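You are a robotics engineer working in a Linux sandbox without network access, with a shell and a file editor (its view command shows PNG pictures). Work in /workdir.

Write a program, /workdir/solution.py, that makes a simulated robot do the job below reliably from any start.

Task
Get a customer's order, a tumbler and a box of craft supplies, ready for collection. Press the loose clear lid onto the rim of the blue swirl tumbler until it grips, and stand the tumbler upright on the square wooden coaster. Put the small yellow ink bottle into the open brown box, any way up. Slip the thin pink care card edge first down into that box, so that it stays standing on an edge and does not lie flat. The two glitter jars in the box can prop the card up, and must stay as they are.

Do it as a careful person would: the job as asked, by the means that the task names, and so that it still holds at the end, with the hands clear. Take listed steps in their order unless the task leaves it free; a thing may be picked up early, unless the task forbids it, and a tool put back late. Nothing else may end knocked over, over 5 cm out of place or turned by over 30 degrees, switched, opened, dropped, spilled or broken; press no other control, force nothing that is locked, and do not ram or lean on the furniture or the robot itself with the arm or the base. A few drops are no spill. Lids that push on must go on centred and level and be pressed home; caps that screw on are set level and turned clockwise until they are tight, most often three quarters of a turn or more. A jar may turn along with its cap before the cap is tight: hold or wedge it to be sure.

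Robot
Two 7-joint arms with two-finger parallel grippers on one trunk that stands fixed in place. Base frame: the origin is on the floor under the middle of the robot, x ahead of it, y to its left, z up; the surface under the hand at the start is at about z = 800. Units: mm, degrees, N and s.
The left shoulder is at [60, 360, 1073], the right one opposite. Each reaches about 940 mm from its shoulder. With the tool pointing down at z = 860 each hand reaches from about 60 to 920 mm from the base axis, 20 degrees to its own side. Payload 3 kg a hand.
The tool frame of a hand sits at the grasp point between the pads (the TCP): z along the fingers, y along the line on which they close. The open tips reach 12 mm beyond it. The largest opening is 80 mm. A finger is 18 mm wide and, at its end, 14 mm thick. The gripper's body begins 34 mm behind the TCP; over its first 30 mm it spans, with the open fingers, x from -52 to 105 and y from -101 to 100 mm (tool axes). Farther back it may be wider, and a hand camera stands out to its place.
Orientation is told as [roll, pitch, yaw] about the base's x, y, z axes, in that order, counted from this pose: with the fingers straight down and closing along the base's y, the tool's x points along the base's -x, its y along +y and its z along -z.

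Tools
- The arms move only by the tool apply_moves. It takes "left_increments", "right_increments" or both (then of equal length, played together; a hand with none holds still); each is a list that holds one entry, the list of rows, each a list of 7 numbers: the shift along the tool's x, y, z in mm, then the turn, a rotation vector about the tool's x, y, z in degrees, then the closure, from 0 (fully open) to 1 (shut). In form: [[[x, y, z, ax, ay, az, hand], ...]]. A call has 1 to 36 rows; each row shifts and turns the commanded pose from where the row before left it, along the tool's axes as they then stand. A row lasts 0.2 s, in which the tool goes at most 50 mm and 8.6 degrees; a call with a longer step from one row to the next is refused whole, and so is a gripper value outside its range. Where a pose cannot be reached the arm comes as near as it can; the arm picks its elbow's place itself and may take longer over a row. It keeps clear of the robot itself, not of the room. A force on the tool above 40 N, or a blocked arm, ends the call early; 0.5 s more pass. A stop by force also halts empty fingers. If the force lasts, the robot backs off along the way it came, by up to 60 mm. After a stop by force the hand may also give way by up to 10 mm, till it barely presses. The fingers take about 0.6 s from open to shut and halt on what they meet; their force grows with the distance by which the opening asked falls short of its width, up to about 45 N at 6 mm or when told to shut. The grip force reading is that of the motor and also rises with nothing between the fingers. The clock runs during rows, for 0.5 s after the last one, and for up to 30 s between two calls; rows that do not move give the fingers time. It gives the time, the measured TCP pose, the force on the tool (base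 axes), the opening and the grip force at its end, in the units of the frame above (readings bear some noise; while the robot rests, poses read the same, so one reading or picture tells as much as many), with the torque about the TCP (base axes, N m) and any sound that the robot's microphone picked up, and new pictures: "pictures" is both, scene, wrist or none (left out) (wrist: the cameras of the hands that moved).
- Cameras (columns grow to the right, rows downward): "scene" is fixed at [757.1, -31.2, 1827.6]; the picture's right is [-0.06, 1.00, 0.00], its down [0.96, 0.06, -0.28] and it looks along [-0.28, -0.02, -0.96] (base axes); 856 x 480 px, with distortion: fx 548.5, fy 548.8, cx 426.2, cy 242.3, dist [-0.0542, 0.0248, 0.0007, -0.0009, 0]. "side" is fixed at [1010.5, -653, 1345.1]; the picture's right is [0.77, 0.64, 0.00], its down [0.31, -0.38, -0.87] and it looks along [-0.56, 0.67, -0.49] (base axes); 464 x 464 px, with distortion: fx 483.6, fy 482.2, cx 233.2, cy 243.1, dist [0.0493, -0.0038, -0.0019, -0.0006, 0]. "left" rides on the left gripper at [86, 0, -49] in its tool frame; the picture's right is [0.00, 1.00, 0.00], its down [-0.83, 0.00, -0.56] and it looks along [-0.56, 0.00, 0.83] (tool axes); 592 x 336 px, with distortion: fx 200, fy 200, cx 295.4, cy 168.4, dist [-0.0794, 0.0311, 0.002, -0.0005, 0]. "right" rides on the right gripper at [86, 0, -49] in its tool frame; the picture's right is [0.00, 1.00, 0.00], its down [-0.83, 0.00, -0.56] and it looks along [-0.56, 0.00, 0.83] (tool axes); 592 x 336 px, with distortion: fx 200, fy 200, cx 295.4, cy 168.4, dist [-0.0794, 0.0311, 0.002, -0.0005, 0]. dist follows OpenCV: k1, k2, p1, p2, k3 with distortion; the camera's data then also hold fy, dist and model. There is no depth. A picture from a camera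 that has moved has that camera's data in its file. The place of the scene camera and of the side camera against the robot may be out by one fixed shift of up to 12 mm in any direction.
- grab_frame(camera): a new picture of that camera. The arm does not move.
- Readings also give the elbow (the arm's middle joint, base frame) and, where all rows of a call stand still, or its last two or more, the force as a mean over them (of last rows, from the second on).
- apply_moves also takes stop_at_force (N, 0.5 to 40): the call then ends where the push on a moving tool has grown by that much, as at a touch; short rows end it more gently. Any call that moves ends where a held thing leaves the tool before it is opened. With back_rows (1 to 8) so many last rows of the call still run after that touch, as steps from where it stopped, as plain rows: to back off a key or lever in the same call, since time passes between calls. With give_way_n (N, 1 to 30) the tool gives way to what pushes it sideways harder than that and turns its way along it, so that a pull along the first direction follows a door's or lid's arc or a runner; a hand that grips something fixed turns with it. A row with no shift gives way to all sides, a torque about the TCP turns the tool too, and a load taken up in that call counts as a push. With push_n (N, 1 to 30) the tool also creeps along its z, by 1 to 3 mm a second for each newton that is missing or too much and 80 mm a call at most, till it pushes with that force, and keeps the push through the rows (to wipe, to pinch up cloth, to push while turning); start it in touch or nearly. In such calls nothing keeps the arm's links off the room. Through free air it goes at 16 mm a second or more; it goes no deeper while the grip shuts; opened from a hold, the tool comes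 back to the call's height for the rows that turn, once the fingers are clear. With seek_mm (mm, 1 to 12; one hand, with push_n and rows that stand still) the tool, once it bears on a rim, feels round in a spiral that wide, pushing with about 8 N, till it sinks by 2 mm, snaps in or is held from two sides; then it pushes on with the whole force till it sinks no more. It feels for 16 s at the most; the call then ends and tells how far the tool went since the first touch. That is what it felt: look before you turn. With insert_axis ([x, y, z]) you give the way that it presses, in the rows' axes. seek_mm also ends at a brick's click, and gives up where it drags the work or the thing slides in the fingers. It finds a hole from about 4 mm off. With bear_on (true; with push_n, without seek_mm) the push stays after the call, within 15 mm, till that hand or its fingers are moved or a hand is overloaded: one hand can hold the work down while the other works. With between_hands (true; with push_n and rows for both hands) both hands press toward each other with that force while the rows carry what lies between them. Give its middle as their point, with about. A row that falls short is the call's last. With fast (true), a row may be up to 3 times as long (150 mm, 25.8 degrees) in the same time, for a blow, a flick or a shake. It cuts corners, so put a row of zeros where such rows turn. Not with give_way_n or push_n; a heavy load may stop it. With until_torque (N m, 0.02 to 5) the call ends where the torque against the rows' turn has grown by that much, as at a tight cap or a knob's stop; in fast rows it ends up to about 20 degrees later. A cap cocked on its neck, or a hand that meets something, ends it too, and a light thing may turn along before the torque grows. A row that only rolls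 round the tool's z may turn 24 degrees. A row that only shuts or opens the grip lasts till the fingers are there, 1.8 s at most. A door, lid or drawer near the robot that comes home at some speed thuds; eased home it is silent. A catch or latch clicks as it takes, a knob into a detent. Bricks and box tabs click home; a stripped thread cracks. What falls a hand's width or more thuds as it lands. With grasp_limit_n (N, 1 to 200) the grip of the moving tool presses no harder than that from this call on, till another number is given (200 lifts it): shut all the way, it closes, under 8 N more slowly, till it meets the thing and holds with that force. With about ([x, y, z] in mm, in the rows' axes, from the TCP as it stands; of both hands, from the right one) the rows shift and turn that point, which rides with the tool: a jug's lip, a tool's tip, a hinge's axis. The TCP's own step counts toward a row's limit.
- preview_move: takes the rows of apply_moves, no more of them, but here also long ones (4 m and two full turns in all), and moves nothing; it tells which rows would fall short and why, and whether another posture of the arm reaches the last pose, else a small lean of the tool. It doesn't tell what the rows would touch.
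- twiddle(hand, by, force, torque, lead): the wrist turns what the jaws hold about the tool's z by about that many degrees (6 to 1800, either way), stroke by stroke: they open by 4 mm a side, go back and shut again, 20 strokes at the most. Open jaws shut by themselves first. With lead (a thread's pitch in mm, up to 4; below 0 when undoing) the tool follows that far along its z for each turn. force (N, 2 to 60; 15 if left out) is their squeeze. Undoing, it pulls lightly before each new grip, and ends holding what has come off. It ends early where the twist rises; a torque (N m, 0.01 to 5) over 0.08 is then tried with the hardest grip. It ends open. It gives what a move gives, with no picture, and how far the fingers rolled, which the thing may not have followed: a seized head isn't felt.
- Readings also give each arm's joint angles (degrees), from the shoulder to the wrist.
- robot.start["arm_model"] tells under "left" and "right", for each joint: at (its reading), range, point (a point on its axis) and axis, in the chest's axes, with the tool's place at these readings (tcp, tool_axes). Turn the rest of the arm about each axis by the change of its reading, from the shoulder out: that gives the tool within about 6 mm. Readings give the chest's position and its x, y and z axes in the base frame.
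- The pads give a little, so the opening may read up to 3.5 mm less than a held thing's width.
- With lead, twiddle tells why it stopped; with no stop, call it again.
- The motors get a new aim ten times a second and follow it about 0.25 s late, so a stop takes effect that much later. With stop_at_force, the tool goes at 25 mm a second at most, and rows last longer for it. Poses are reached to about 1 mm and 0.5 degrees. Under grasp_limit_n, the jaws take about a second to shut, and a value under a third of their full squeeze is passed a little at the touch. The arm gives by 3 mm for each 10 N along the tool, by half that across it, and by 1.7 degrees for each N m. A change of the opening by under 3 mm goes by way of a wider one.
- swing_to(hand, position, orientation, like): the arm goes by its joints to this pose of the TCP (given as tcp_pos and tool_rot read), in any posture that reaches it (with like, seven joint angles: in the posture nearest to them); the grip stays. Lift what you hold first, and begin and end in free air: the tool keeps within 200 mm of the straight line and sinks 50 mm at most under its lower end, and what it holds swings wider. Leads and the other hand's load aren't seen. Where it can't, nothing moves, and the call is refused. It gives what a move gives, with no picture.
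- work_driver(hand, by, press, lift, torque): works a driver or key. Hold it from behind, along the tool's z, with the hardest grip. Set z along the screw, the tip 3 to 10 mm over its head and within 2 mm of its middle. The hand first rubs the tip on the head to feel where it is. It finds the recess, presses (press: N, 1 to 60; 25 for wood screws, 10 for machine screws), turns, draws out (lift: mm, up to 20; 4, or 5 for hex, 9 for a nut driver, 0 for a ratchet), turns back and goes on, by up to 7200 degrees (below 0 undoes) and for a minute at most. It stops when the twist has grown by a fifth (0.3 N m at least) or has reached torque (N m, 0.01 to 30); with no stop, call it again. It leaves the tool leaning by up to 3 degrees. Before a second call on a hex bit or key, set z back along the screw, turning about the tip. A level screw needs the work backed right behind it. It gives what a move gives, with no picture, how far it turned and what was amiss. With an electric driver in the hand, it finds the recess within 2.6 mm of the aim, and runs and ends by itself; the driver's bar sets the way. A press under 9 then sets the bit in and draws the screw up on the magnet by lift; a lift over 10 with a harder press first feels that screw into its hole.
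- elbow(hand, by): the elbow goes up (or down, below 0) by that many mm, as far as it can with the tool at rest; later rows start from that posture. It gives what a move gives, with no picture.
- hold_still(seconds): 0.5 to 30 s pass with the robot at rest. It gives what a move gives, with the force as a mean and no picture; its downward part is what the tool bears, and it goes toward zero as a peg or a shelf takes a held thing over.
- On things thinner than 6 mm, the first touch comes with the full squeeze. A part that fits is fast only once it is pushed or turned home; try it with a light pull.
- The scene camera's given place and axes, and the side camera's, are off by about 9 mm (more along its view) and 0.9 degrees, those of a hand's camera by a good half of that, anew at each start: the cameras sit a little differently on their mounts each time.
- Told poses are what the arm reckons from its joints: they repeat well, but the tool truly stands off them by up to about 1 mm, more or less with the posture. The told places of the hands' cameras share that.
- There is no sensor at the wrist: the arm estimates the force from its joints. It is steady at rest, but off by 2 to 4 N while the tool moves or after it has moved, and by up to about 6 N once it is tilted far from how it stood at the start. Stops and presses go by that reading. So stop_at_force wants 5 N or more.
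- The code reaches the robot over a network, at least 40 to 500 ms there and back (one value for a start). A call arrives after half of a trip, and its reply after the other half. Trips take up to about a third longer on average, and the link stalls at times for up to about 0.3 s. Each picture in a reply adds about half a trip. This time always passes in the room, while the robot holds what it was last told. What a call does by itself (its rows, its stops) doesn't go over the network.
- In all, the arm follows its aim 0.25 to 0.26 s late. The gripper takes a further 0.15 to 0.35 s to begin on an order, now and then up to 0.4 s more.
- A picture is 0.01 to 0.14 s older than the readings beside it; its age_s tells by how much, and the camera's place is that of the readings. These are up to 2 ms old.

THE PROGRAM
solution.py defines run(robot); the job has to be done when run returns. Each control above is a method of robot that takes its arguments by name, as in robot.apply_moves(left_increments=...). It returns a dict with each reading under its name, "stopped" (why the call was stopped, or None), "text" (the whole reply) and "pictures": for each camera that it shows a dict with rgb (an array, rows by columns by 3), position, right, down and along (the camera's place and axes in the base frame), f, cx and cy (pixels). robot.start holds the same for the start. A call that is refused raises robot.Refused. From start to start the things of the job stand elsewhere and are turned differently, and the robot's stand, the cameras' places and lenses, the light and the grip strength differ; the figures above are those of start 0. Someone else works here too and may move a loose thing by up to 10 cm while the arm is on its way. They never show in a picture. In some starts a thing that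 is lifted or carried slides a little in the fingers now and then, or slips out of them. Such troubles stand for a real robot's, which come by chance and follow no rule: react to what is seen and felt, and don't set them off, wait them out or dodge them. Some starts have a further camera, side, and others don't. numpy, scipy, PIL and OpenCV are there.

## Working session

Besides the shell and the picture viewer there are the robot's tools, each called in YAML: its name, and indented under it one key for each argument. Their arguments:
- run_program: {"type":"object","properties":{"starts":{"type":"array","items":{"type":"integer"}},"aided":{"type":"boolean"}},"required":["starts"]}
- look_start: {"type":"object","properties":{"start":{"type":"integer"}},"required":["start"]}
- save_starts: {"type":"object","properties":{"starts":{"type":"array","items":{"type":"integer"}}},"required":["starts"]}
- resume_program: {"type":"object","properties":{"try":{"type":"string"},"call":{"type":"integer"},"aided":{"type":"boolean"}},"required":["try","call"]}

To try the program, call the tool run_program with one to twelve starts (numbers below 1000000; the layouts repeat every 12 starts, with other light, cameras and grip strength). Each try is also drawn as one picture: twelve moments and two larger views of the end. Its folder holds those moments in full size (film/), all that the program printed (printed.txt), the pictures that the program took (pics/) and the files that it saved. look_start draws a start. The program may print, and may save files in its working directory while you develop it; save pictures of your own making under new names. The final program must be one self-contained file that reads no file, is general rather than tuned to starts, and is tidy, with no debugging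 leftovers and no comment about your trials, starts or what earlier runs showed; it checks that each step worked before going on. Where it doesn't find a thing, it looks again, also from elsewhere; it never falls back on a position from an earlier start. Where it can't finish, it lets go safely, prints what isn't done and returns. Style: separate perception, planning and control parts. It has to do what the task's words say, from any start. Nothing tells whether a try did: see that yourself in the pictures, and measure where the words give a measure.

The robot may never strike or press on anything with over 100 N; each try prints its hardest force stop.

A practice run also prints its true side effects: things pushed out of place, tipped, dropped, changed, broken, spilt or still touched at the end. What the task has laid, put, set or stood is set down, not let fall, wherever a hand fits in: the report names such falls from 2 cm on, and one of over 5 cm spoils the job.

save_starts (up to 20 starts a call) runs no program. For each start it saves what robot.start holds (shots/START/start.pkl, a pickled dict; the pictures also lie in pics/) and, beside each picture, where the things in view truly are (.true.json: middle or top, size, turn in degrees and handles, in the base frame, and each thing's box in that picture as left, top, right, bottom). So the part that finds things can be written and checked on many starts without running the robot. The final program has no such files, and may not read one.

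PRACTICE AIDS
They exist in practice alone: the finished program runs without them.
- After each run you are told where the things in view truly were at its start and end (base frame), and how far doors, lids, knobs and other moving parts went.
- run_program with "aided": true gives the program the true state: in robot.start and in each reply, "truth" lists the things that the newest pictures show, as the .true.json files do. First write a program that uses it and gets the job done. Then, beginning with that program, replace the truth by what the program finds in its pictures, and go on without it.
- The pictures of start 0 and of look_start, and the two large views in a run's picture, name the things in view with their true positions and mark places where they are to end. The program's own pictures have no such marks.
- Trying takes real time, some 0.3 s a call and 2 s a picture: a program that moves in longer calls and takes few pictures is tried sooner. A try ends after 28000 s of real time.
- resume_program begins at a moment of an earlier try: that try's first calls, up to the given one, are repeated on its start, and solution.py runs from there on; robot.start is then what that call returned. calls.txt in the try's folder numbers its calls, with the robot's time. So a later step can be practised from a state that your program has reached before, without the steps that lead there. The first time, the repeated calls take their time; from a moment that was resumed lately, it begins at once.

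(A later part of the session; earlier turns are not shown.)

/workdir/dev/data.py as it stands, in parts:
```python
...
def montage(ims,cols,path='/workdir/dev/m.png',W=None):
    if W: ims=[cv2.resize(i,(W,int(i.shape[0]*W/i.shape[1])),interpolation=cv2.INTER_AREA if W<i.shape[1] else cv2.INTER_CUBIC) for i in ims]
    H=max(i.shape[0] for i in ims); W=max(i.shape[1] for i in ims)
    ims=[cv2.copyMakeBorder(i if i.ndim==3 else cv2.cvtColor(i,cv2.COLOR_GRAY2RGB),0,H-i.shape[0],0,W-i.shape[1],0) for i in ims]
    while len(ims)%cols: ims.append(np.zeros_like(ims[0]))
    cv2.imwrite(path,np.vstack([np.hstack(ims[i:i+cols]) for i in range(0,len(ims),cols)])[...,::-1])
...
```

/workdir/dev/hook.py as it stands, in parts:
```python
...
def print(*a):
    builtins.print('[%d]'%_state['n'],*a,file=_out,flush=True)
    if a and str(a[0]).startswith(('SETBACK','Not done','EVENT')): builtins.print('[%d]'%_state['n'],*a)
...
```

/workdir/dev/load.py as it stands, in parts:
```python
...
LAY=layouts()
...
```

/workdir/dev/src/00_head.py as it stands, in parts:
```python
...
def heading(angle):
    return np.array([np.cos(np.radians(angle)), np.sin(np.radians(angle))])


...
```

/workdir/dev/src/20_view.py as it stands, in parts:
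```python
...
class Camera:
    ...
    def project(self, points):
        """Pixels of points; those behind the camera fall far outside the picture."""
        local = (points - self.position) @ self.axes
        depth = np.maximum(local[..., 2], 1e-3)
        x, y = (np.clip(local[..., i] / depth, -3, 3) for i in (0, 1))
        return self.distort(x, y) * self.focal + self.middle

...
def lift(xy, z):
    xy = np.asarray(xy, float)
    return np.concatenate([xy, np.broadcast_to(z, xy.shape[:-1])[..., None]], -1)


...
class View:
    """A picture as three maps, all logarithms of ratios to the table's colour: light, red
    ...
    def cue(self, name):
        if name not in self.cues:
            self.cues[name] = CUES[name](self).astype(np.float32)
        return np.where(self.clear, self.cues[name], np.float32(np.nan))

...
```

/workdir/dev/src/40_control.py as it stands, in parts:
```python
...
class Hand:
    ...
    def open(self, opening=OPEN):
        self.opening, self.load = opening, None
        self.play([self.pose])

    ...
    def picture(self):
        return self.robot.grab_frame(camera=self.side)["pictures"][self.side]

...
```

```bash
cd /workdir/dev; cat src/60_job.py hook.py build.sh
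```

```text
LID_WIDTHS, TUMBLER_WIDTHS = (70.0, 77.0), (67.0, 77.0)
BOTTLE_WIDTHS, CARD_WIDTHS = (8.0, 31.0), (0.6, 4.0)
FINGERTIP = 12.3  # beyond the grasp point
LID_GRIP = 9.5  # the middle of the lid's brim is held this far beyond the grasp point
BRIM = 4.0  # from the brim's middle to its faces


class Job(Bench):
    """The steps of the job. Each raises Setback unless it has seen or felt that it worked."""

    def begin(self):
        first = [hand.view(self.robot.start["pictures"][hand.side]) for hand in self.hands]
        self.note_all(first + [View(self.robot.start["pictures"]["scene"])], [RIM])
        self.survey()
        self.note_all(first + self.survey_views, (RIM, LID, COASTER, BOX, CAP, CARD))
        self.edge = find_table_edge(self.survey_views, Edge(np.array([400.0, 0.0]), 0.0), 130, 12, 900)

    def note_all(self, views, shapes):
        for shape in shapes:
            self.pick_out(shape, views, 0.8)

    # The lid

    def plan_lid(self):
        lid, rim = self.find(LID), self.find(RIM)
        return self.choose(
            (hand, [grip_pose(lift(lid[:2], LID.top - BRIM), yaw, pitch, ahead=LID_GRIP),
                    grip_pose(lift(rim[:2], RIM.top + BRIM), yaw, pitch, ahead=LID_GRIP)])
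            for pitches in ((0,), (10, -10), (20, -20)) for hand in self.nearest_hands(rim[:2])
            for yaw, pitch in stances(pitches))

    def take_lid(self):
        def plan():
            self.calibrate(self.plan_lid()[0], RIM)
            return self.plan_lid()

        hand, grasp = self.approach(LID, plan, 130)
        hand.open()
        hand.settle(raised(grasp, 45))
        self.confirm(hand, LID)
        hand.settle(raised(grasp, 18))
        if hand.lower(hand.pose[2] - grasp[2], force=8):
            raise Setback("the fingers came down on the lid")
        hand.settle(grasp)
        hand.grip(200, LID_WIDTHS)
        axes, lid = tool_axes(hand.pose), self.places.pop("lid")
        middle = (lift(lid[:2], LID.top - BRIM) - hand.pose[:3]) @ axes * [1, 0, 1]
        hand.carry(upright_corners(lid, LID.radius + 1, TABLE + 6, LID.top))
        hand.rise(30, step=10)
        hand.check_hold(LID_WIDTHS)
        return hand, grasp, middle

    def seat_lid(self, hand, grasp, middle):
        def seat():
            pose = make_pose(self.places["tumbler"], RIM.top + BRIM, grasp[5], grasp[4])
            return shifted(pose, -tool_axes(pose) @ middle)

        self.approach(RIM, lambda: (hand, [shifted(seat(), heading(grasp[5]) * 35)]), 75)
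        hand.check_hold(LID_WIDTHS)
        hand.move(raised(seat(), 30))
        hand.settle(raised(seat(), 12))
        hand.lower(16, force=5, step=1)
        print("seat height", hand.pose[2] - seat()[2], hand.pose[:2] - seat()[:2])
        if hand.pose[2] - seat()[2] > 2.0:
            hand.play([hand.pose] * 5, push_n=10, seek_mm=5,
                      insert_axis=(tool_axes(hand.pose).T @ [0, 0, -1]).tolist())
            print("seek height", hand.pose[2] - seat()[2], hand.pose[:2] - seat()[:2], hand.stopped)
        if hand.pose[2] - seat()[2] > 2.0:
            raise Setback("the lid does not go into the rim")
        hand.open()
        hand.rise(40)

    def press_lid(self):
        rim = self.places["tumbler"]
        top = lift(rim[:2], RIM.top + 2 * BRIM)
        hand, (touch,) = self.choose((hand, [grip_pose(top, yaw, pitch, ahead=FINGERTIP)])
                                     for hand in self.nearest_hands(rim[:2]) if hand.mount is not None
                                     for yaw, pitch in [(hand.pose[5], 0)] + stances((0, 15, -15)))
        self.travel(hand, raised(touch, 25))
        hand.open(0.0)
        hand.settle(raised(touch, 12), within=1.0)
        if not hand.lower(20, step=2):
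            raise Setback("the lid is not on the tumbler")
        height = hand.pose[2] - touch[2]
        print("press height", height, hand.sounds)
        if height < 3.0:
            hand.follow([raised(hand.pose, -6)] * 3, step=2)
            print("pressed", hand.pose[2] - touch[2], hand.force, hand.sounds)
        hand.move(raised(touch, 30), step=10)
        hand.open()
        if height >= 3.0:
            raise Setback("the lid stands proud of the rim")

    def close_tumbler(self):
        self.seat_lid(*self.take_lid())
        self.press_lid()

    # The tumbler

    def plan_tumbler(self):
        rim, coaster = self.find(RIM), self.find(COASTER)
        body = self.blocks("box", "coaster", "bottle")

        def options():
            for pitches in ((0,), (15, -15), (30, -30), (40, -40), (48, -48)):
                for hand in self.nearest_hands(coaster[:2]):
                    for yaw, pitch in stances(pitches):
                        grasps = (grip_pose(lift(rim[:2], RIM.top - depth), yaw, pitch, ahead=5 * bool(pitch))
                                  for depth in range(17, 5, -2))
                        grasp = next((g for g in grasps if gripper_gap(g, body) > 4), None)
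                        if grasp is not None:
                            yield hand, [grasp, shifted(grasp, lift(coaster[:2] - rim[:2], COASTER.top - TABLE))]

        return self.choose(options(), hang=205, but=["tumbler"])

    def stand_tumbler(self):
        def plan():
            self.calibrate(self.plan_tumbler()[0], RIM)
            return self.plan_tumbler()

        hand, grasp = self.approach(RIM, plan, 70)
        hand.open()
        hand.settle(raised(grasp, 42))
        if hand.lower(hand.pose[2] - grasp[2], force=6):
            raise Setback("the fingers came down on the tumbler")
        hand.grip(200, TUMBLER_WIDTHS)
        rim = self.places.pop("tumbler")
        hand.carry(upright_corners(rim, TUMBLER_RADIUS + 1, TABLE, RIM.top + 8))
        hang = grasp[2] - TABLE
        hand.rise(20, step=7)

        def stand():
            return shifted(grasp, lift(self.places["coaster"][:2] - rim[:2], COASTER.top - TABLE))

        self.approach(COASTER, lambda: (hand, [stand()]), CLUTTER - COASTER.top, hang)
        hand.check_hold(TUMBLER_WIDTHS)
        hand.settle(raised(stand(), 30), within=1.0)
        if not hand.lower(36, force=5, step=3):
            raise Setback("the tumbler did not come to stand")
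        print("stand height", hand.pose[2] - stand()[2])
        self.places["tumbler"] = np.r_[self.places["coaster"][:2], 0]
        hand.open()
        hand.rise(75, step=15)
        change = self.track(hand, RIM)
        print("tumbler off the coaster's middle", change)
        if np.hypot(*change[:2]) > 12:
            raise Setback("the tumbler stands off the coaster's middle")

    # The bottle

    def plan_bottle_berth(self, hands):
        box = self.find(BOX)
        ends = [box[:2] + heading(box[2]) * side * (BOX.half[0] - 30) for side in (-1, 1)]
        return self.choose(((hand, [make_pose(end, TABLE + 68, yaw)])
                            for hand in hands
                            for end in sorted(ends, key=lambda e: distance(e, hand.model.points[0, :2]))
                            for yaw in windings(box[2], 180)), wanted=7)

    def pack_bottle(self):
        def plan():
            bottle = self.find(CAP)
            hand, (berth,) = self.plan_bottle_berth(self.nearest_hands(bottle[:2]))
            self.calibrate(hand, CARD)
            return self.choose(((hand, [make_pose(bottle, TABLE + 64, yaw)])
                                for yaw, _ in [(berth[5], 0)] + stances((0,))), but=["bottle"])

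        hand, grasp = self.approach(CAP, plan, 100)
        hand.open(50.0)
        hand.settle(raised(grasp, 48), within=1.0)
        self.confirm(hand, CAP)
        if hand.lower(hand.pose[2] - grasp[2], force=8):
            raise Setback("the fingers came down on the bottle")
        hand.grip(25, BOTTLE_WIDTHS)
        hand.carry(upright_corners(self.places.pop("bottle"), 16, TABLE, TABLE + 90))
        hand.rise(20, step=10)
        _, berth = self.approach(BOX, lambda: self.plan_bottle_berth([hand]), 140, hang=70)
        hand.check_hold(BOTTLE_WIDTHS)
        hand.settle(raised(berth, 25), within=1.0)
        if not hand.lower(30, force=5, step=3):
            raise Setback("the bottle did not come to stand")
        print("bottle height", hand.pose[2] - berth[2])
        hand.open(38.0)
        hand.rise(90)

    # The card

    def plan_pinch(self):
        """The hand that is to take the card, and the card's place at the table's edge for that."""
        card, edge = self.find(CARD), self.edge
        table = Block(edge.point + heading(edge.inward) * 1000, TABLE, (1000.0, 2000.0), yaw=edge.inward)
        abreast = card[:2] + heading(edge.inward) * (OVERHUNG - edge.depth(card[:2]))
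        for hand in self.nearest_hands(card[:2]):
            for aside, slant in itertools.product(sorted(range(-240, 241, 30), key=abs), (20, 28, 12)):
                place = np.r_[abreast + heading(edge.inward + 90) * aside, edge.inward + slant * hand.outward]
                route = pinch_route(hand, place)
                joints = hand.model.solve(route[0], LEVEL_POSTURE, rounds=40)
                if (hand.model.has_slack(joints, 12) and 100 < place[1] * hand.outward < 320
                        and rehearse(hand.model, joints, route, self.blocks()) > 25
                        and gripper_gap(route[-1], [table]) > 8):
                    return hand, place
        raise Setback("there is no room at the table's edge to take the card")

    def slide_card(self, hand, goal, spread):
        """Presses both fingertips on the card and slides it to the goal: spread along it, so that
        it turns with them, or close together across it."""
        def plan():
            card = self.places["card"]
            turn = wrap(goal[2] - card[2], 180) if spread else 0.0
            inward = heading(self.edge.inward + wrap(card[2] - self.edge.inward, 180))
            offset = inward * (0 if spread else 25)
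            return self.choose(((hand, [make_pose(card[:2] + offset, CARD.top + FINGERTIP, yaw),
                                        make_pose(goal[:2] + offset, CARD.top + FINGERTIP, yaw + 1.08 * turn)])
                                for yaw in windings(card[2] + 90 * spread, 180)), wanted=15)

        self.approach(CARD, plan, 110)
        _, (start, end) = plan()
        hand.open(OPEN if spread else 30.0)
        hand.settle(raised(start, 12), within=1.0)
        if not hand.lower(20, step=2):
            raise Setback("the fingers did not meet the card")
        hand.follow([raised(hand.pose, -3.5)], step=2)
        print("slide", spread, hand.pose[2], hand.force)
        done = hand.follow([at_height(end, hand.pose[2])], step=10, turn=4)
        self.places["card"] = self.places["card"] + (hand.pose - start)[[0, 1, 5]]
        hand.rise(10, step=5)
        hand.rise(100)
        self.track(hand, CARD)
        print("card at", self.places["card"], "goal", goal, done)

    def offer_card(self):
        """Slides the card to where it juts out over the table's edge."""
        hand = self.plan_pinch()[0]
        self.calibrate(hand, CARD)
        self.measure_edge(hand)
        for _ in range(8):
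            hand, goal = self.plan_pinch()
            card = self.places["card"]
            askew = abs(wrap(goal[2] - card[2], 180))
            astray = abs((goal - card)[:2] @ heading(self.edge.inward + 90))
            depth = self.edge.depth(card[:2])
            if askew < 8 and astray < 20 and abs(depth - OVERHUNG) < 3:
                return hand, np.r_[card[:2], goal[2] + wrap(card[2] - goal[2], 180)]
            inside = shifted_place(goal, heading(self.edge.inward) * (75 - OVERHUNG))
            if askew < 7:
                self.slide_card(hand, goal, spread=False)
            elif depth > 12 + 55 * abs(heading(card[2]) @ heading(self.edge.inward)) + 9 and depth < 90:
                self.slide_card(hand, inside, spread=True)
            else:
                self.slide_card(hand, inside, spread=False)
        raise Setback("the card will not slide to the table's edge")

    def measure_edge(self, hand):
        card = self.places["card"][:2]
        spot = card - heading(self.edge.inward) * self.edge.depth(card)
        _, (pose,) = self.choose((hand, [make_pose(spot + heading(self.edge.inward) * 95, z, self.edge.inward, 25)])
                                 for z in (TABLE + 160, TABLE + 280))
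        self.travel(hand, pose)
        hand.play([hand.pose])
        edge = find_table_edge([hand.view()], Edge(spot, self.edge.inward), 30, 4, 400)
        if edge is None:
            raise Setback("the table's edge does not show")
        self.edge = edge
        print("edge", edge)

    def plan_card_slot(self, hand):
        box = self.find(BOX)
        middle = np.mean(self.jars, axis=0)
        middle = box[:2] + heading(box[2]) * ((middle - box[:2]) @ heading(box[2]))
        sides = sorted((heading(box[2] + turn) for turn in (90, -90)), key=lambda side: side[0])

        def options():
            for side, lean in itertools.product(sides, (6.0, -6.0)):
                foot = lift(middle + side * (34.5 + 0.75 * lean), TABLE + 4 + 10)
                for yaw in windings(box[2], 180):
                    roll = lean * np.sign(side @ heading(yaw + 90))
                    yield hand, [grip_pose(foot, yaw, roll=roll, ahead=2 * CARD.half[0] - PINCH_DEPTH)]

        def with_entry():
            for _, (slot,) in options():
                if hand.model.may_reach(backed(slot, 125)):
                    yield hand, [slot]

        return self.choose(with_entry())

    def pack_card(self):
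        hand, card = self.offer_card()
        route = pinch_route(hand, card)
        self.travel(hand, make_pose(route[0][:2], TABLE + 220, route[0][5]))
        hand.open(30.0)
        hand.swing(route[0], LEVEL_POSTURE)
        hand.move(route[1], step=25)
        hand.settle(route[1], within=1.0)
        hand.move(route[2], step=5, stop_at_force=8)
        hand.grip(200, CARD_WIDTHS)
        self.places.pop("card")
        hand.rise(20, step=7)
        over = shifted(route[2], lift(heading(card[2]) * 70, 220))
        hand.move(at_height(route[2], over[2]), over)
        upright = make_pose(over[:2] + heading(card[2]) * 30, TABLE + 250, -90 * hand.outward)
        hand.swing(upright, hand.model.solve(upright, DOWN_POSTURE, rounds=40))
        hand.check_hold(CARD_WIDTHS)
        self.approach(BOX, lambda: (hand, [backed(self.plan_card_slot(hand)[1][0], 125)]), 0, hang=120)
        _, (slot,) = self.plan_card_slot(hand)
        hand.settle(backed(slot, 100), within=1.0)
        hand.check_hold(CARD_WIDTHS)
        hand.move(slot, step=8)
        hand.open(40.0)
        hand.move(backed(slot, 100), step=15)
        hand.view()

    def recover(self):
        for hand in self.hands:
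            if hand.load is None:
                hand.follow([raised(hand.pose, 30)])


OVERHUNG = 25.0  # how far inside the table's edge the card's middle lies when it is taken
PINCH_DEPTH = 14.0
LEVEL_POSTURE = np.array([40.0, 40, 10, 145, -110, 100, 90])
DOWN_POSTURE = np.array([15.0, 10, 5, 100, 0, 75, -60])


def shifted_place(place, offset):
    return place + np.r_[offset, 0]


def backed(pose, by):
    return shifted(pose, -by * tool_axes(pose)[:, 2])


def pinch_route(hand, card):
    pinch = grip_pose(lift(card[:2], TABLE + 1), card[2] - 90 * hand.outward, roll=90 * hand.outward,
                      ahead=CARD.half[0] - PINCH_DEPTH)
    return [raised(backed(pinch, 50), 150), backed(pinch, 50), pinch]


def run(robot):
    job = Job(robot)
    job.begin()
    for step in (job.close_tumbler, job.stand_tumbler, job.pack_bottle, job.pack_card):
        for attempt in range(3):
            try:
                step()
                break
            except Setback as setback:
                print("SETBACK", step.__name__, setback)
                if any(hand.opening == 0 for hand in job.hands):
                    return
                job.recover()
        else:
            return
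    for hand in job.hands:
        job.park(hand)
    job.fixed_views()


# ---- development hook ----
import pickle, traceback, builtins
np.set_printoptions(precision=1, suppress=True, linewidth=200)
_NAMES={'blue swirl tumbler':'tumbler','tumbler lid':'lid','wooden coaster':'coaster','yellow ink bottle':'bottle','packing box':'box','care card':'card'}
_out=open('trace.txt','w'); _true={}; _state={'n':0}; _views=[]
def print(*a):
    builtins.print('[%d]'%_state['n'],*a,file=_out,flush=True)
    if a and str(a[0]).startswith(('SETBACK','Not done','EVENT')): builtins.print('[%d]'%_state['n'],*a)
class _Spy:
    def __init__(s,robot): s._r=robot; s.start=robot.start; s.Refused=robot.Refused; s.last=robot.start; s.see(robot.start,'start'); s.rel={}
    def see(s,r,name):
        if 'left_tcp_pos' in r: s.last=r
        for t in r.get('truth',[]):
            if t['name'] in _NAMES and 'centre' in t:
                k=_NAMES[t['name']]; now=np.array([*t['centre'],t['yaw'],t['tilt']],float); old=_true.get(k); _true[k]=now
                if old is not None and (distance(old[:3],now[:3])>1.5 or abs(wrap(old[3]-now[3]))>2 or abs(old[4]-now[4])>1):
                    rel=''
                    for side in ('left','right'):
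                        p=np.r_[s.last[side+'_tcp_pos'],s.last[side+'_tool_rot']]
                        if distance(p[:3],now[:3])<130: rel+=f" in {side} {(now[:3]-p[:3])@tool_axes(p)} w {s.last[side+'_width']}"
                    print('      true',k,now,rel)
        if r.get('stopped') or r.get('heard'): print('      ',name,'stopped:',r.get('stopped'),'heard:',r.get('heard'))
        if 'out of reach' in r.get('text',''): print('EVENT out of reach')
    def __getattr__(s,name):
        f=getattr(s._r,name)
        def call(**kw):
            r=f(**kw); _state['n']+=1; s.see(r,name)
            if 'seek_mm' in kw: print([l for l in r['text'].split('\n') if not l.startswith(('left','right','chest','time'))])
            return r
        return call
_sight=Bench.sight
def _sight2(self,view,shape,*a,**k):
    last=self.places[shape.name].copy(); r=_sight(self,view,shape,*a,**k); t=_true.get(shape.name)
    print('   see',shape.name,None if r is None else (r.place, 'q %.2f'%r.quality,'err',None if t is None else r.place[:2]-t[:2]))
    p=dict(view.camera.picture); p['png']=cv2.imencode('.png',p.pop('rgb'))[1]
    _views.append(dict(n=_state['n'],shape=shape.name,pic=p,last=last,true=dict(_true),clear=cv2.imencode('.png',view.clear)[1],position=view.camera.position,axes=view.camera.axes))
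    return r
Bench.sight=_sight2
_travel=Bench.travel
def _travel2(self,hand,pose,*a,**k):
    _travel(self,hand,pose,*a,**k); print('   at',hand.side,hand.pose,hand.joints.round())
Bench.travel=_travel2
_run=run
def run(robot):
    try: _run(_Spy(robot))
    finally:
        print('END',{k:v for k,v in _true.items()}); pickle.dump(_views,open('views.pkl','wb'))
#!/bin/bash
cd /workdir; cat dev/src/*.py > solution.py; [ "$1" = final ] || cat dev/hook.py >> solution.py; python -m py_compile solution.py && wc -l solution.py; rm -rf __pycache__
```

```bash
cd /workdir; cat runs/014_start25/trace.txt | cut -c1-200 | sed -n 1,45p; ls runs/014_start25 runs/014_start25/pics | head -80; cat dev/load.py dev/data.py dev/mont.py
```

```text
[6]    at right [ 519.3   72.3 1160.7    0.1    0.     0. ] [18. 14. 29. 89. -7. 79. 48.]
[8]    see tumbler (array([518.3,  60.3,  -0. ]), 'q 1.00', 'err', array([-6.7, -1.7]))
[8]    see tumbler (array([518.3,  60.3,  -0. ]), 'q 1.00', 'err', array([-6.7, -1.7]))
[9]    at right [ 517.6   59.9 1061.2   -0.1    0.1  -45. ] [ 21.  14.  23. 103.  -6.  64.  92.]
[11]    see tumbler (array([518.1,  65. ,  -0. ]), 'q 1.00', 'err', array([-6.9,  3. ]))
[11]    see tumbler (array([518.1,  65. ,   0. ]), 'q 1.00', 'err', array([-6.9,  3. ]))
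[12]    at right [ 518.    65.3 1060.1   -0.    -0.    59.9] [ 14.  16.  32. 102.  -9.  65. -11.]
[14]    see tumbler (array([522.3,  55.3,  -0. ]), 'q 0.98', 'err', array([-2.7, -6.7]))
[14]    see tumbler (array([522.3,  55.2,  -0. ]), 'q 0.98', 'err', array([-2.7, -6.8]))
[15]    at right [ 522.1   55.3 1060.5   -0.1    0.1  165. ] [   1.   18.   46.  103.  -14.   65. -114.]
[17]    see tumbler (array([530.1,  62.2,  -0. ]), 'q 1.00', 'err', array([5.1, 0.2]))
[17]    see tumbler (array([530.3,  62.4,  -0. ]), 'q 1.00', 'err', array([5.3, 0.4]))
[18]    at right [482.7 -54.6 950.1  -0.1   0.2  30.1] [ -0.   6.  36. 131.  -6.  44.  10.]
[20]    see lid (array([489.2, -49.7,  -0. ]), 'q 0.81', 'err', array([-0.8,  0.3]))
[31]       true lid [490. -49. 837. -90.   0.]  in right [-0.8  0.3 13.7] w 73.8
[32]       true lid [ 554.   78. 1092.  -90.    1.]  in right [-0.5 -0.4 14. ] w 73.5
[32]    at right [ 553.4   78.1 1106.     0.1   -0.    30.2] [  8.  24.  41.  88. -16.  75.  21.]
[34]    see tumbler (array([525. ,  62.5,   0. ]), 'q 0.99', 'err', array([0. , 0.5]))
[35]       true lid [ 526.   62. 1047.  -91.    1.]  in right [-0.4 -0.2 13.5] w 73.5
[36]       true lid [ 525.   63. 1029.  -90.    1.]  in right [-0.5 -0.2 13.6] w 73.5
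[37]       true lid [ 526.   62. 1028.  -90.    1.]  in right [-0.4 -0.4 14.5] w 73.5
[39]       true lid [ 525.   63. 1024.  -90.    0.]  in right [-0.4 -0.1 14.1] w 73.5
[39]        apply_moves stopped: stopped in row 7 (right hand): the force on the tool changed by as much as was asked; the commanded pose now lies on the row's line, as far along as the tool got heard
[39] seat height 7.600257960456474 [-0.3  0.4]
[40]       true tumbler [526.  64. 909.  29.   1.]  in right [  2.2  -0.  123. ] w 73.5
[40]       true lid [ 528.   67. 1018.  -90.    2.]  in right [-0.6 -0.3 14. ] w 73.5
[40]        apply_moves stopped: stopped in row 5 (right hand): it sank and bears again, or is held from two sides; the commanded pose is now the measured one heard: None
[40] ['the right tool went since the first touch: [2.9, 3.4, -5.8]', 'stopped in row 5 (right hand): it sank and bears again, or is held from two sides; the commanded pose is now the measured one']
[40] seek height 1.5002579604565653 [2.3 4.8] stopped in row 5 (right hand): it sank and bears again, or is held from two sides; the commanded pose is now the measured one
[41]       true tumbler [525.  62. 908.  29.   0.]  in right [  3.9  -1.2 123.8] w 80.1
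[41]       true lid [ 525.   62. 1018.  -91.    0.]  in right [ 4.3 -3.2 13.8] w 80.1
[43]    at right [ 525.4   61.9 1062.2    0.     0.2   30.3] [  6.  18.  41. 101. -13.  66.  20.]
[46]        apply_moves stopped: stopped in row 8 (right hand): the force on the tool changed by as much as was asked; the commanded pose now lies on the row's line, as far along as the tool got heard
[46] press height 0.20000000000004547 snap
[47] pressed 0.10000000000013642 [ 1.  -3.1 12.5] snap
[50]    at right [ 522.2   62.4 1080.6   -0.1  -30.     0.1] [ 12.   6.  35. 118. -38.  42.  71.]
[52]    see tumbler None
[52] SETBACK stand_tumbler the tumbler is not where it was thought to be
[60]    at left [ 430.7  149.6 1099.5    0.    -0.    -0.1] [ 10. -24.  18. 138.   8.  65.  23.]
[63]    at right [ 430.2 -199.5 1099.3   -0.1   -0.1    0.2] [ 12. -27.  10. 141.   5.  65.  19.]
[66]    at left [ 600.3  380.8 1099.7   -0.2   -0.   -59.7] [ 10.  -2. -12. 117.  -0.  66. -62.]
[69]    at right [ 600.3 -420.7 1099.8    0.1   -0.    60. ] [ 12.  -2. -18. 116.  -1.  66. -66.]
[72]    at left [ 659.4   98.9 1098.5   -0.6   -0.2 -140.1] [  23.   18.    1.   90.   -0.   72. -116.]
[75]    at right [ 661.3 -220.2 1098.3    0.4   -0.2  139.8] [  24.   12.  -12.  100.    2.   69. -128.]
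[76] SETBACK stand_tumbler the tumbler is nowhere to be seen
runs/014_start25:
calls.txt
film
film.png
pics
printed.txt
solution.py
trace.txt
views.pkl

runs/014_start25/pics:
000_left.json
000_left.png
000_right.json
000_right.png
000_scene.json
000_scene.png
000_side.json
000_side.png
003_right.json
003_right.png
004_left.json
004_left.png
006_scene.json
006_scene.png
010_right.json
010_right.png
013_right.json
013_right.png
017_right.json
017_right.png
021_right.json
021_right.png
025_right.json
025_right.png
028_right.json
028_right.png
041_right.json
041_right.png
063_right.json
063_right.png
069_right.json
069_right.png
070_left.json
070_left.png
071_scene.json
071_scene.png
073_left.json
073_left.png
077_right.json
077_right.png
081_left.json
081_left.png
085_right.json
085_right.png
089_left.json
089_left.png
093_right.json
093_right.png
099_right.json
099_right.png
100_left.json
100_left.png
102_scene.json
102_scene.png
104_left.json
104_left.png
108_right.json
108_right.png
111_left.json
111_left.png
115_right.json
115_right.png
119_left.json
119_left.png
123_right.json
123_right.png
from data import *
import os
for f in sorted(glob.glob('/workdir/dev/src/*.py')): exec(compile(open(f).read(),f,'exec'))
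np.set_printoptions(precision=2,suppress=True,linewidth=200)
LAY=layouts()
def draw(v,shape,place,im=None,col=(0,255,0)):
    im=v.camera.picture['rgb'].copy() if im is None else im
    p,n=shape.outline(np.array(place,float),48); z=np.where(np.sum(n*(v.camera.position[:2]-p),1)>0,shape.low,shape.top)
    for u in v.camera.project(lift(p,z)): cv2.circle(im,tuple(np.int32(np.round(u))),0,col,1)
    return im
import pickle,glob,cv2,numpy as np
def logs():
    for f in sorted(glob.glob('/workdir/runs/01[234]_start*/log.pkl')):
        L=pickle.load(open(f,'rb'))
        for e in L: e['pic']['rgb']=cv2.imdecode(e['png'],1)
        yield int(f.split('start')[1].split('/')[0]),L
def montage(ims,cols,path='/workdir/dev/m.png',W=None):
    if W: ims=[cv2.resize(i,(W,int(i.shape[0]*W/i.shape[1])),interpolation=cv2.INTER_AREA if W<i.shape[1] else cv2.INTER_CUBIC) for i in ims]
    H=max(i.shape[0] for i in ims); W=max(i.shape[1] for i in ims)
    ims=[cv2.copyMakeBorder(i if i.ndim==3 else cv2.cvtColor(i,cv2.COLOR_GRAY2RGB),0,H-i.shape[0],0,W-i.shape[1],0) for i in ims]
    while len(ims)%cols: ims.append(np.zeros_like(ims[0]))
    cv2.imwrite(path,np.vstack([np.hstack(ims[i:i+cols]) for i in range(0,len(ims),cols)])[...,::-1])
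import json
NAMES={'blue swirl tumbler':'tumbler','tumbler lid':'lid','wooden coaster':'coaster','yellow ink bottle':'bottle','packing box':'box','care card':'card'}
def layouts():
    out={}
    for s in range(20):
        d=out.setdefault(s%12,{})
        for f in glob.glob(f'/workdir/shots/{s}/pics/*.true.json'):
            for t in json.load(open(f))['things']:
                if t['name'] in NAMES: d[NAMES[t['name']]]=(*t['centre'][:2],t['yaw'])
    for d in out.values(): d['lid']=(d['box'][0]-160,d['box'][1]-100,0)
    return out
def starts():
    for s in range(20): yield s,pickle.load(open(f'/workdir/shots/{s}/start.pkl','rb'))
import sys, cv2, numpy as np, os
out=sys.argv[1]; cols=int(sys.argv[2]); W=int(sys.argv[3]); fs=sys.argv[4:]
ims=[]
for f in fs:
    im=cv2.imread(f); h=int(im.shape[0]*W/im.shape[1]); im=cv2.resize(im,(W,h),interpolation=cv2.INTER_CUBIC if W>im.shape[1] else cv2.INTER_AREA)
    lab=f.replace('runs/','').replace('/pics','').replace('.png','')
    cv2.putText(im,lab,(5,16),0,.5,(0,255,255),1); ims.append(im)
H=max(i.shape[0] for i in ims)
ims=[np.vstack([i,np.zeros((H-i.shape[0],W,3),np.uint8)]) for i in ims]
while len(ims)%cols: ims.append(np.zeros_like(ims[0]))
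cv2.imwrite(out,np.vstack([np.hstack(ims[i:i+cols]) for i in range(0,len(ims),cols)]))
```

```bash
cd /workdir; ls runs/014_start28/pics | grep png | head -24 | tr '\n' ' '; python dev/mont.py dev/m.png 3 592 runs/014_start25/pics/041_right.png runs/014_start25/pics/063_right.png runs/014_start25/pics/069_right.png runs/014_start25/pics/070_left.png runs/014_start25/pics/071_scene.png runs/014_start25/pics/077_right.png $(ls runs/014_start28/pics/*.png | sed -n '16,21p')
```

```text
000_left.png 000_right.png 000_scene.png 000_side.png 004_right.png 005_left.png 006_scene.png 010_right.png 014_right.png 018_right.png 022_right.png 026_right.png 029_right.png 034_right.png 053_right.png 073_right.png 079_right.png 080_left.png 081_scene.png 083_left.png 087_right.png 091_left.png 095_right.png 099_left.png 
```

View /workdir/dev/m.png

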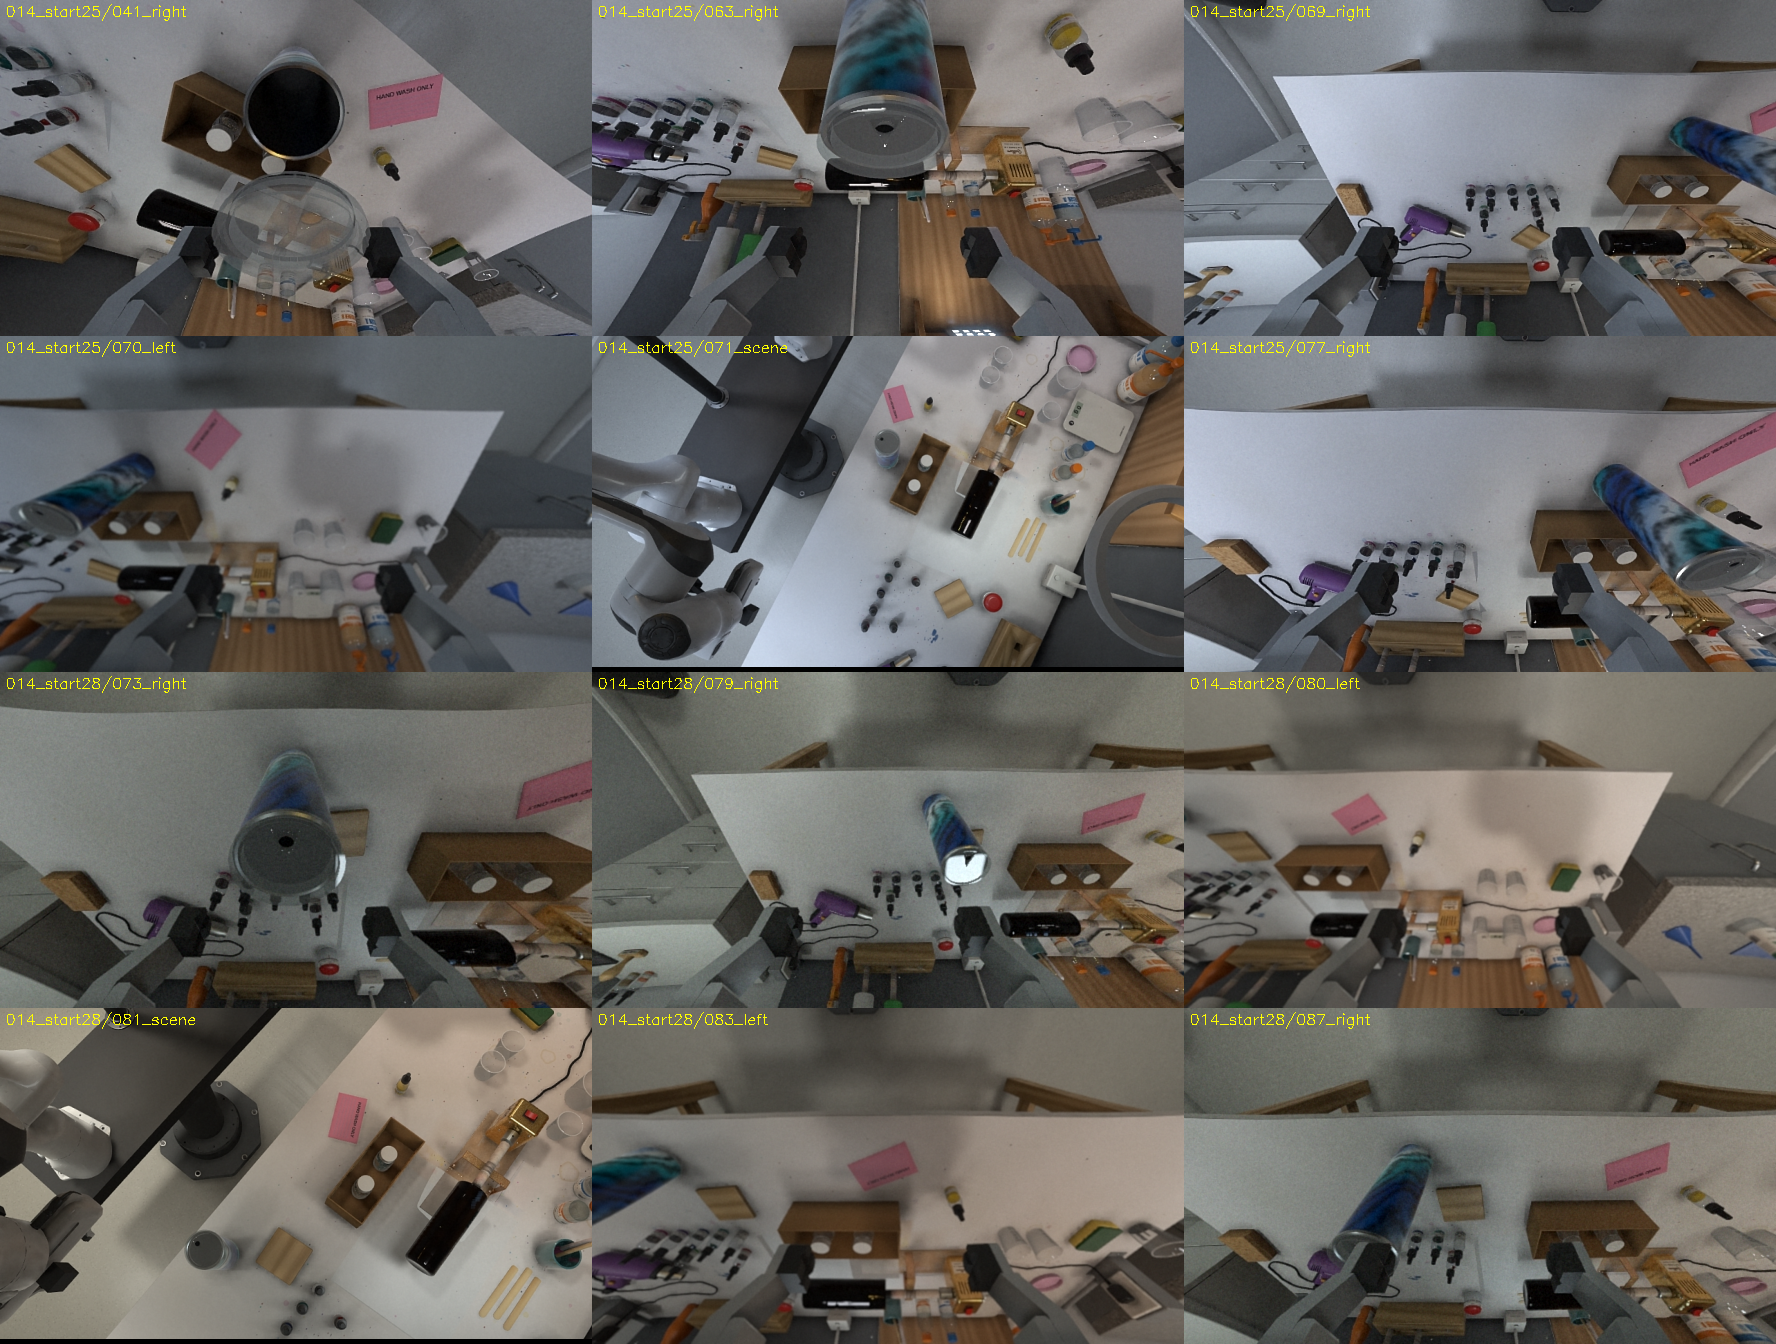

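```bash
cd /workdir/dev; python -c "
from load import *
for k in range(12):
    print(k,'  '.join('%s(%d,%d,%d)'%(n[:4],*LAY[k][n]) for n in ('tumbler','lid','coaster','box','bottle','card')))
"; python - <<'E'
import json
t=json.load(open('/workdir/shots/0/pics/000_scene.true.json'))
for x in t['things']: print({k:v for k,v in x.items() if k not in('box','box_px')})
E
```

```text
0 tumb(591,-220,148)  lid(590,-100,0)  coas(719,-238,-3)  box(750,0,-90)  bott(670,240,0)  card(620,-3,-179)
1 tumb(525,62,29)  lid(490,-50,0)  coas(940,-269,-126)  box(650,50,-90)  bott(570,290,0)  card(470,257,134)
2 tumb(493,-403,43)  lid(540,-100,0)  coas(544,-240,-9)  box(700,0,-90)  bott(620,240,0)  card(490,187,-97)
3 tumb(546,-286,21)  lid(540,-150,0)  coas(634,-449,-140)  box(700,-50,-90)  bott(620,190,0)  card(505,120,18)
4 tumb(539,-324,-177)  lid(540,-50,0)  coas(654,-236,-85)  box(700,50,-90)  bott(620,290,0)  card(560,140,-66)
5 tumb(620,-150,-90)  lid(540,-50,0)  coas(589,-285,-29)  box(700,50,-90)  bott(620,290,0)  card(519,203,141)
6 tumb(499,-282,-44)  lid(540,-100,0)  coas(650,-321,-19)  box(700,0,-90)  bott(620,240,0)  card(508,241,144)
7 tumb(592,-340,-3)  lid(590,-150,0)  coas(714,-461,-164)  box(750,-50,-90)  bott(670,190,0)  card(552,242,-30)
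8 tumb(522,-212,38)  lid(540,-100,0)  coas(657,-447,-123)  box(700,0,-90)  bott(620,240,0)  card(513,231,-47)
9 tumb(560,-326,163)  lid(490,-50,0)  coas(478,-192,-122)  box(650,50,-90)  bott(570,290,0)  card(472,180,-93)
10 tumb(540,-373,-26)  lid(540,-50,0)  coas(547,-171,93)  box(700,50,-90)  bott(620,290,0)  card(552,122,-45)
11 tumb(679,-314,75)  lid(540,-50,0)  coas(602,-178,-155)  box(700,50,-90)  bott(620,290,0)  card(570,119,107)
{'name': 'blue swirl tumbler', 'centre': [591.0, -220.0, 908.0], 'size': [74.0, 74.0, 217.0], 'yaw': 148.0, 'tilt': 0, 'foot_top_z': [800.0, 1017.0]}
{'name': 'wooden coaster', 'centre': [719.0, -238.0, 806.0], 'size': [100.0, 100.0, 12.0], 'yaw': -3.0, 'tilt': 0, 'foot_top_z': [800.0, 812.0]}
{'name': 'yellow ink bottle', 'centre': [670.0, 240.0, 843.0], 'size': [29.0, 29.0, 86.0], 'yaw': 0.0, 'tilt': 0, 'foot_top_z': [800.0, 886.0]}
{'name': 'packing box', 'centre': [750.0, 0.0, 844.0], 'size': [250.0, 100.0, 88.0], 'yaw': -90.0, 'tilt': 0, 'foot_top_z': [800.0, 888.0]}
{'name': 'care card', 'centre': [620.0, -3.0, 801.0], 'size': [127.0, 76.0, 2.0], 'yaw': -179.0, 'tilt': 0, 'foot_top_z': [800.0, 802.0]}
{'name': 'gift carton', 'top': [750.0, 0.0, 804.0], 'size': [244.0, 94.0], 'yaw': -90.0}
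{'name': 'ink bottle cap', 'centre': [670.0, 240.0, 873.0], 'size': [22.0, 21.0, 34.0], 'yaw': 0.0, 'tilt': 0, 'foot_top_z': [856.0, 890.0]}
{'name': 'lid', 'centre': [750.0, 45.0, 887.0], 'size': [38.0, 38.0, 13.0], 'yaw': -90.0, 'tilt': 0, 'foot_top_z': [880.0, 893.0]}
{'name': 'lid', 'centre': [750.0, -45.0, 887.0], 'size': [38.0, 38.0, 13.0], 'yaw': -90.0, 'tilt': 0, 'foot_top_z': [880.0, 893.0]}
{'name': 'glitter jar', 'centre': [750.0, 45.0, 847.0], 'size': [44.0, 44.0, 86.0], 'yaw': -90.0, 'tilt': 0, 'foot_top_z': [804.0, 890.0]}
{'name': 'glitter jar', 'centre': [750.0, -45.0, 847.0], 'size': [44.0, 44.0, 86.0], 'yaw': -90.0, 'tilt': 0, 'foot_top_z': [804.0, 890.0]}
{'name': 'turner switch', 'centre': [950.0, 304.0, 941.0], 'handles': [[958.0, 304.0, 946.0]], 'moves': 'turns', 'axis': [0.0, 1.0, 0.0], 'pivot': [950.0, 304.0, 938.0], 'now': -12.0, 'shut_open': [-12.0, 12.0]}
{'name': 'tumbler lid', 'centre': [590.0, -100.0, 807.0], 'size': [75.0, 73.0, 15.0], 'yaw': -90.0, 'tilt': 0, 'foot_top_z': [800.0, 815.0]}
{'name': 'drive socket', 'centre': [950.0, 253.0, 896.0], 'moves': 'turns', 'axis': [0.0, -1.0, 0.0], 'pivot': [950.0, 255.0, 896.0], 'now': 0.0, 'shut_open': [0.0, 360.0]}
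{'name': 'turner arm', 'centre': [950.0, 95.0, 896.0], 'size': [65.0, 65.0, 334.0], 'yaw': 90.0, 'tilt': 90, 'foot_top_z': [863.0, 929.0]}
```

```bash
cd /workdir/dev; cat > t_body.py <<'E'
from load import *
import pickle
def vload(run):
    for e in pickle.load(open(f'/workdir/runs/{run}/views.pkl','rb')):
        p=dict(e['pic']); p['rgb']=cv2.imdecode(p.pop('png'),1)
        v=View(p); v.camera.position,v.camera.axes=e['position'],e['axes']; v.clear=cv2.imdecode(e['clear'],0)
        yield e,v
if __name__=='__main__':
  ims=[]
  for run in ('014_start25','014_start28'):
    e,v=list(vload(run))[-1]
    t=e['true']['tumbler']; im=v.camera.picture['rgb'].copy()
    c=(v.cue('blue')*255); c=np.nan_to_num(c).astype(np.uint8)
    d=((v.blue-v.red)*200+128).clip(0,255).astype(np.uint8)
    S=3; u=v.camera.project(lift(t[:2],1017)).astype(int); x0=u[0]-100; y0=max(0,u[1]-170)
    crop=lambda i: cv2.resize(i[y0:y0+230,x0:x0+200],None,fx=S,fy=S,interpolation=cv2.INTER_CUBIC)
    im=crop(im)
    for z,col in((800,(255,0,0)),(1010,(0,255,0)),(1017,(255,255,0))):
        for p in v.camera.project(lift(t[:2]+heading(np.arange(0,360,10.)).T*37,z)): cv2.circle(im,tuple(np.int32((p-[x0,y0]+.5)*S)),1,col,-1)
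    ims+=[im,crop(c),crop(d)]
  montage(ims,3)
E
python t_body.py
```

```text
(no output)
```

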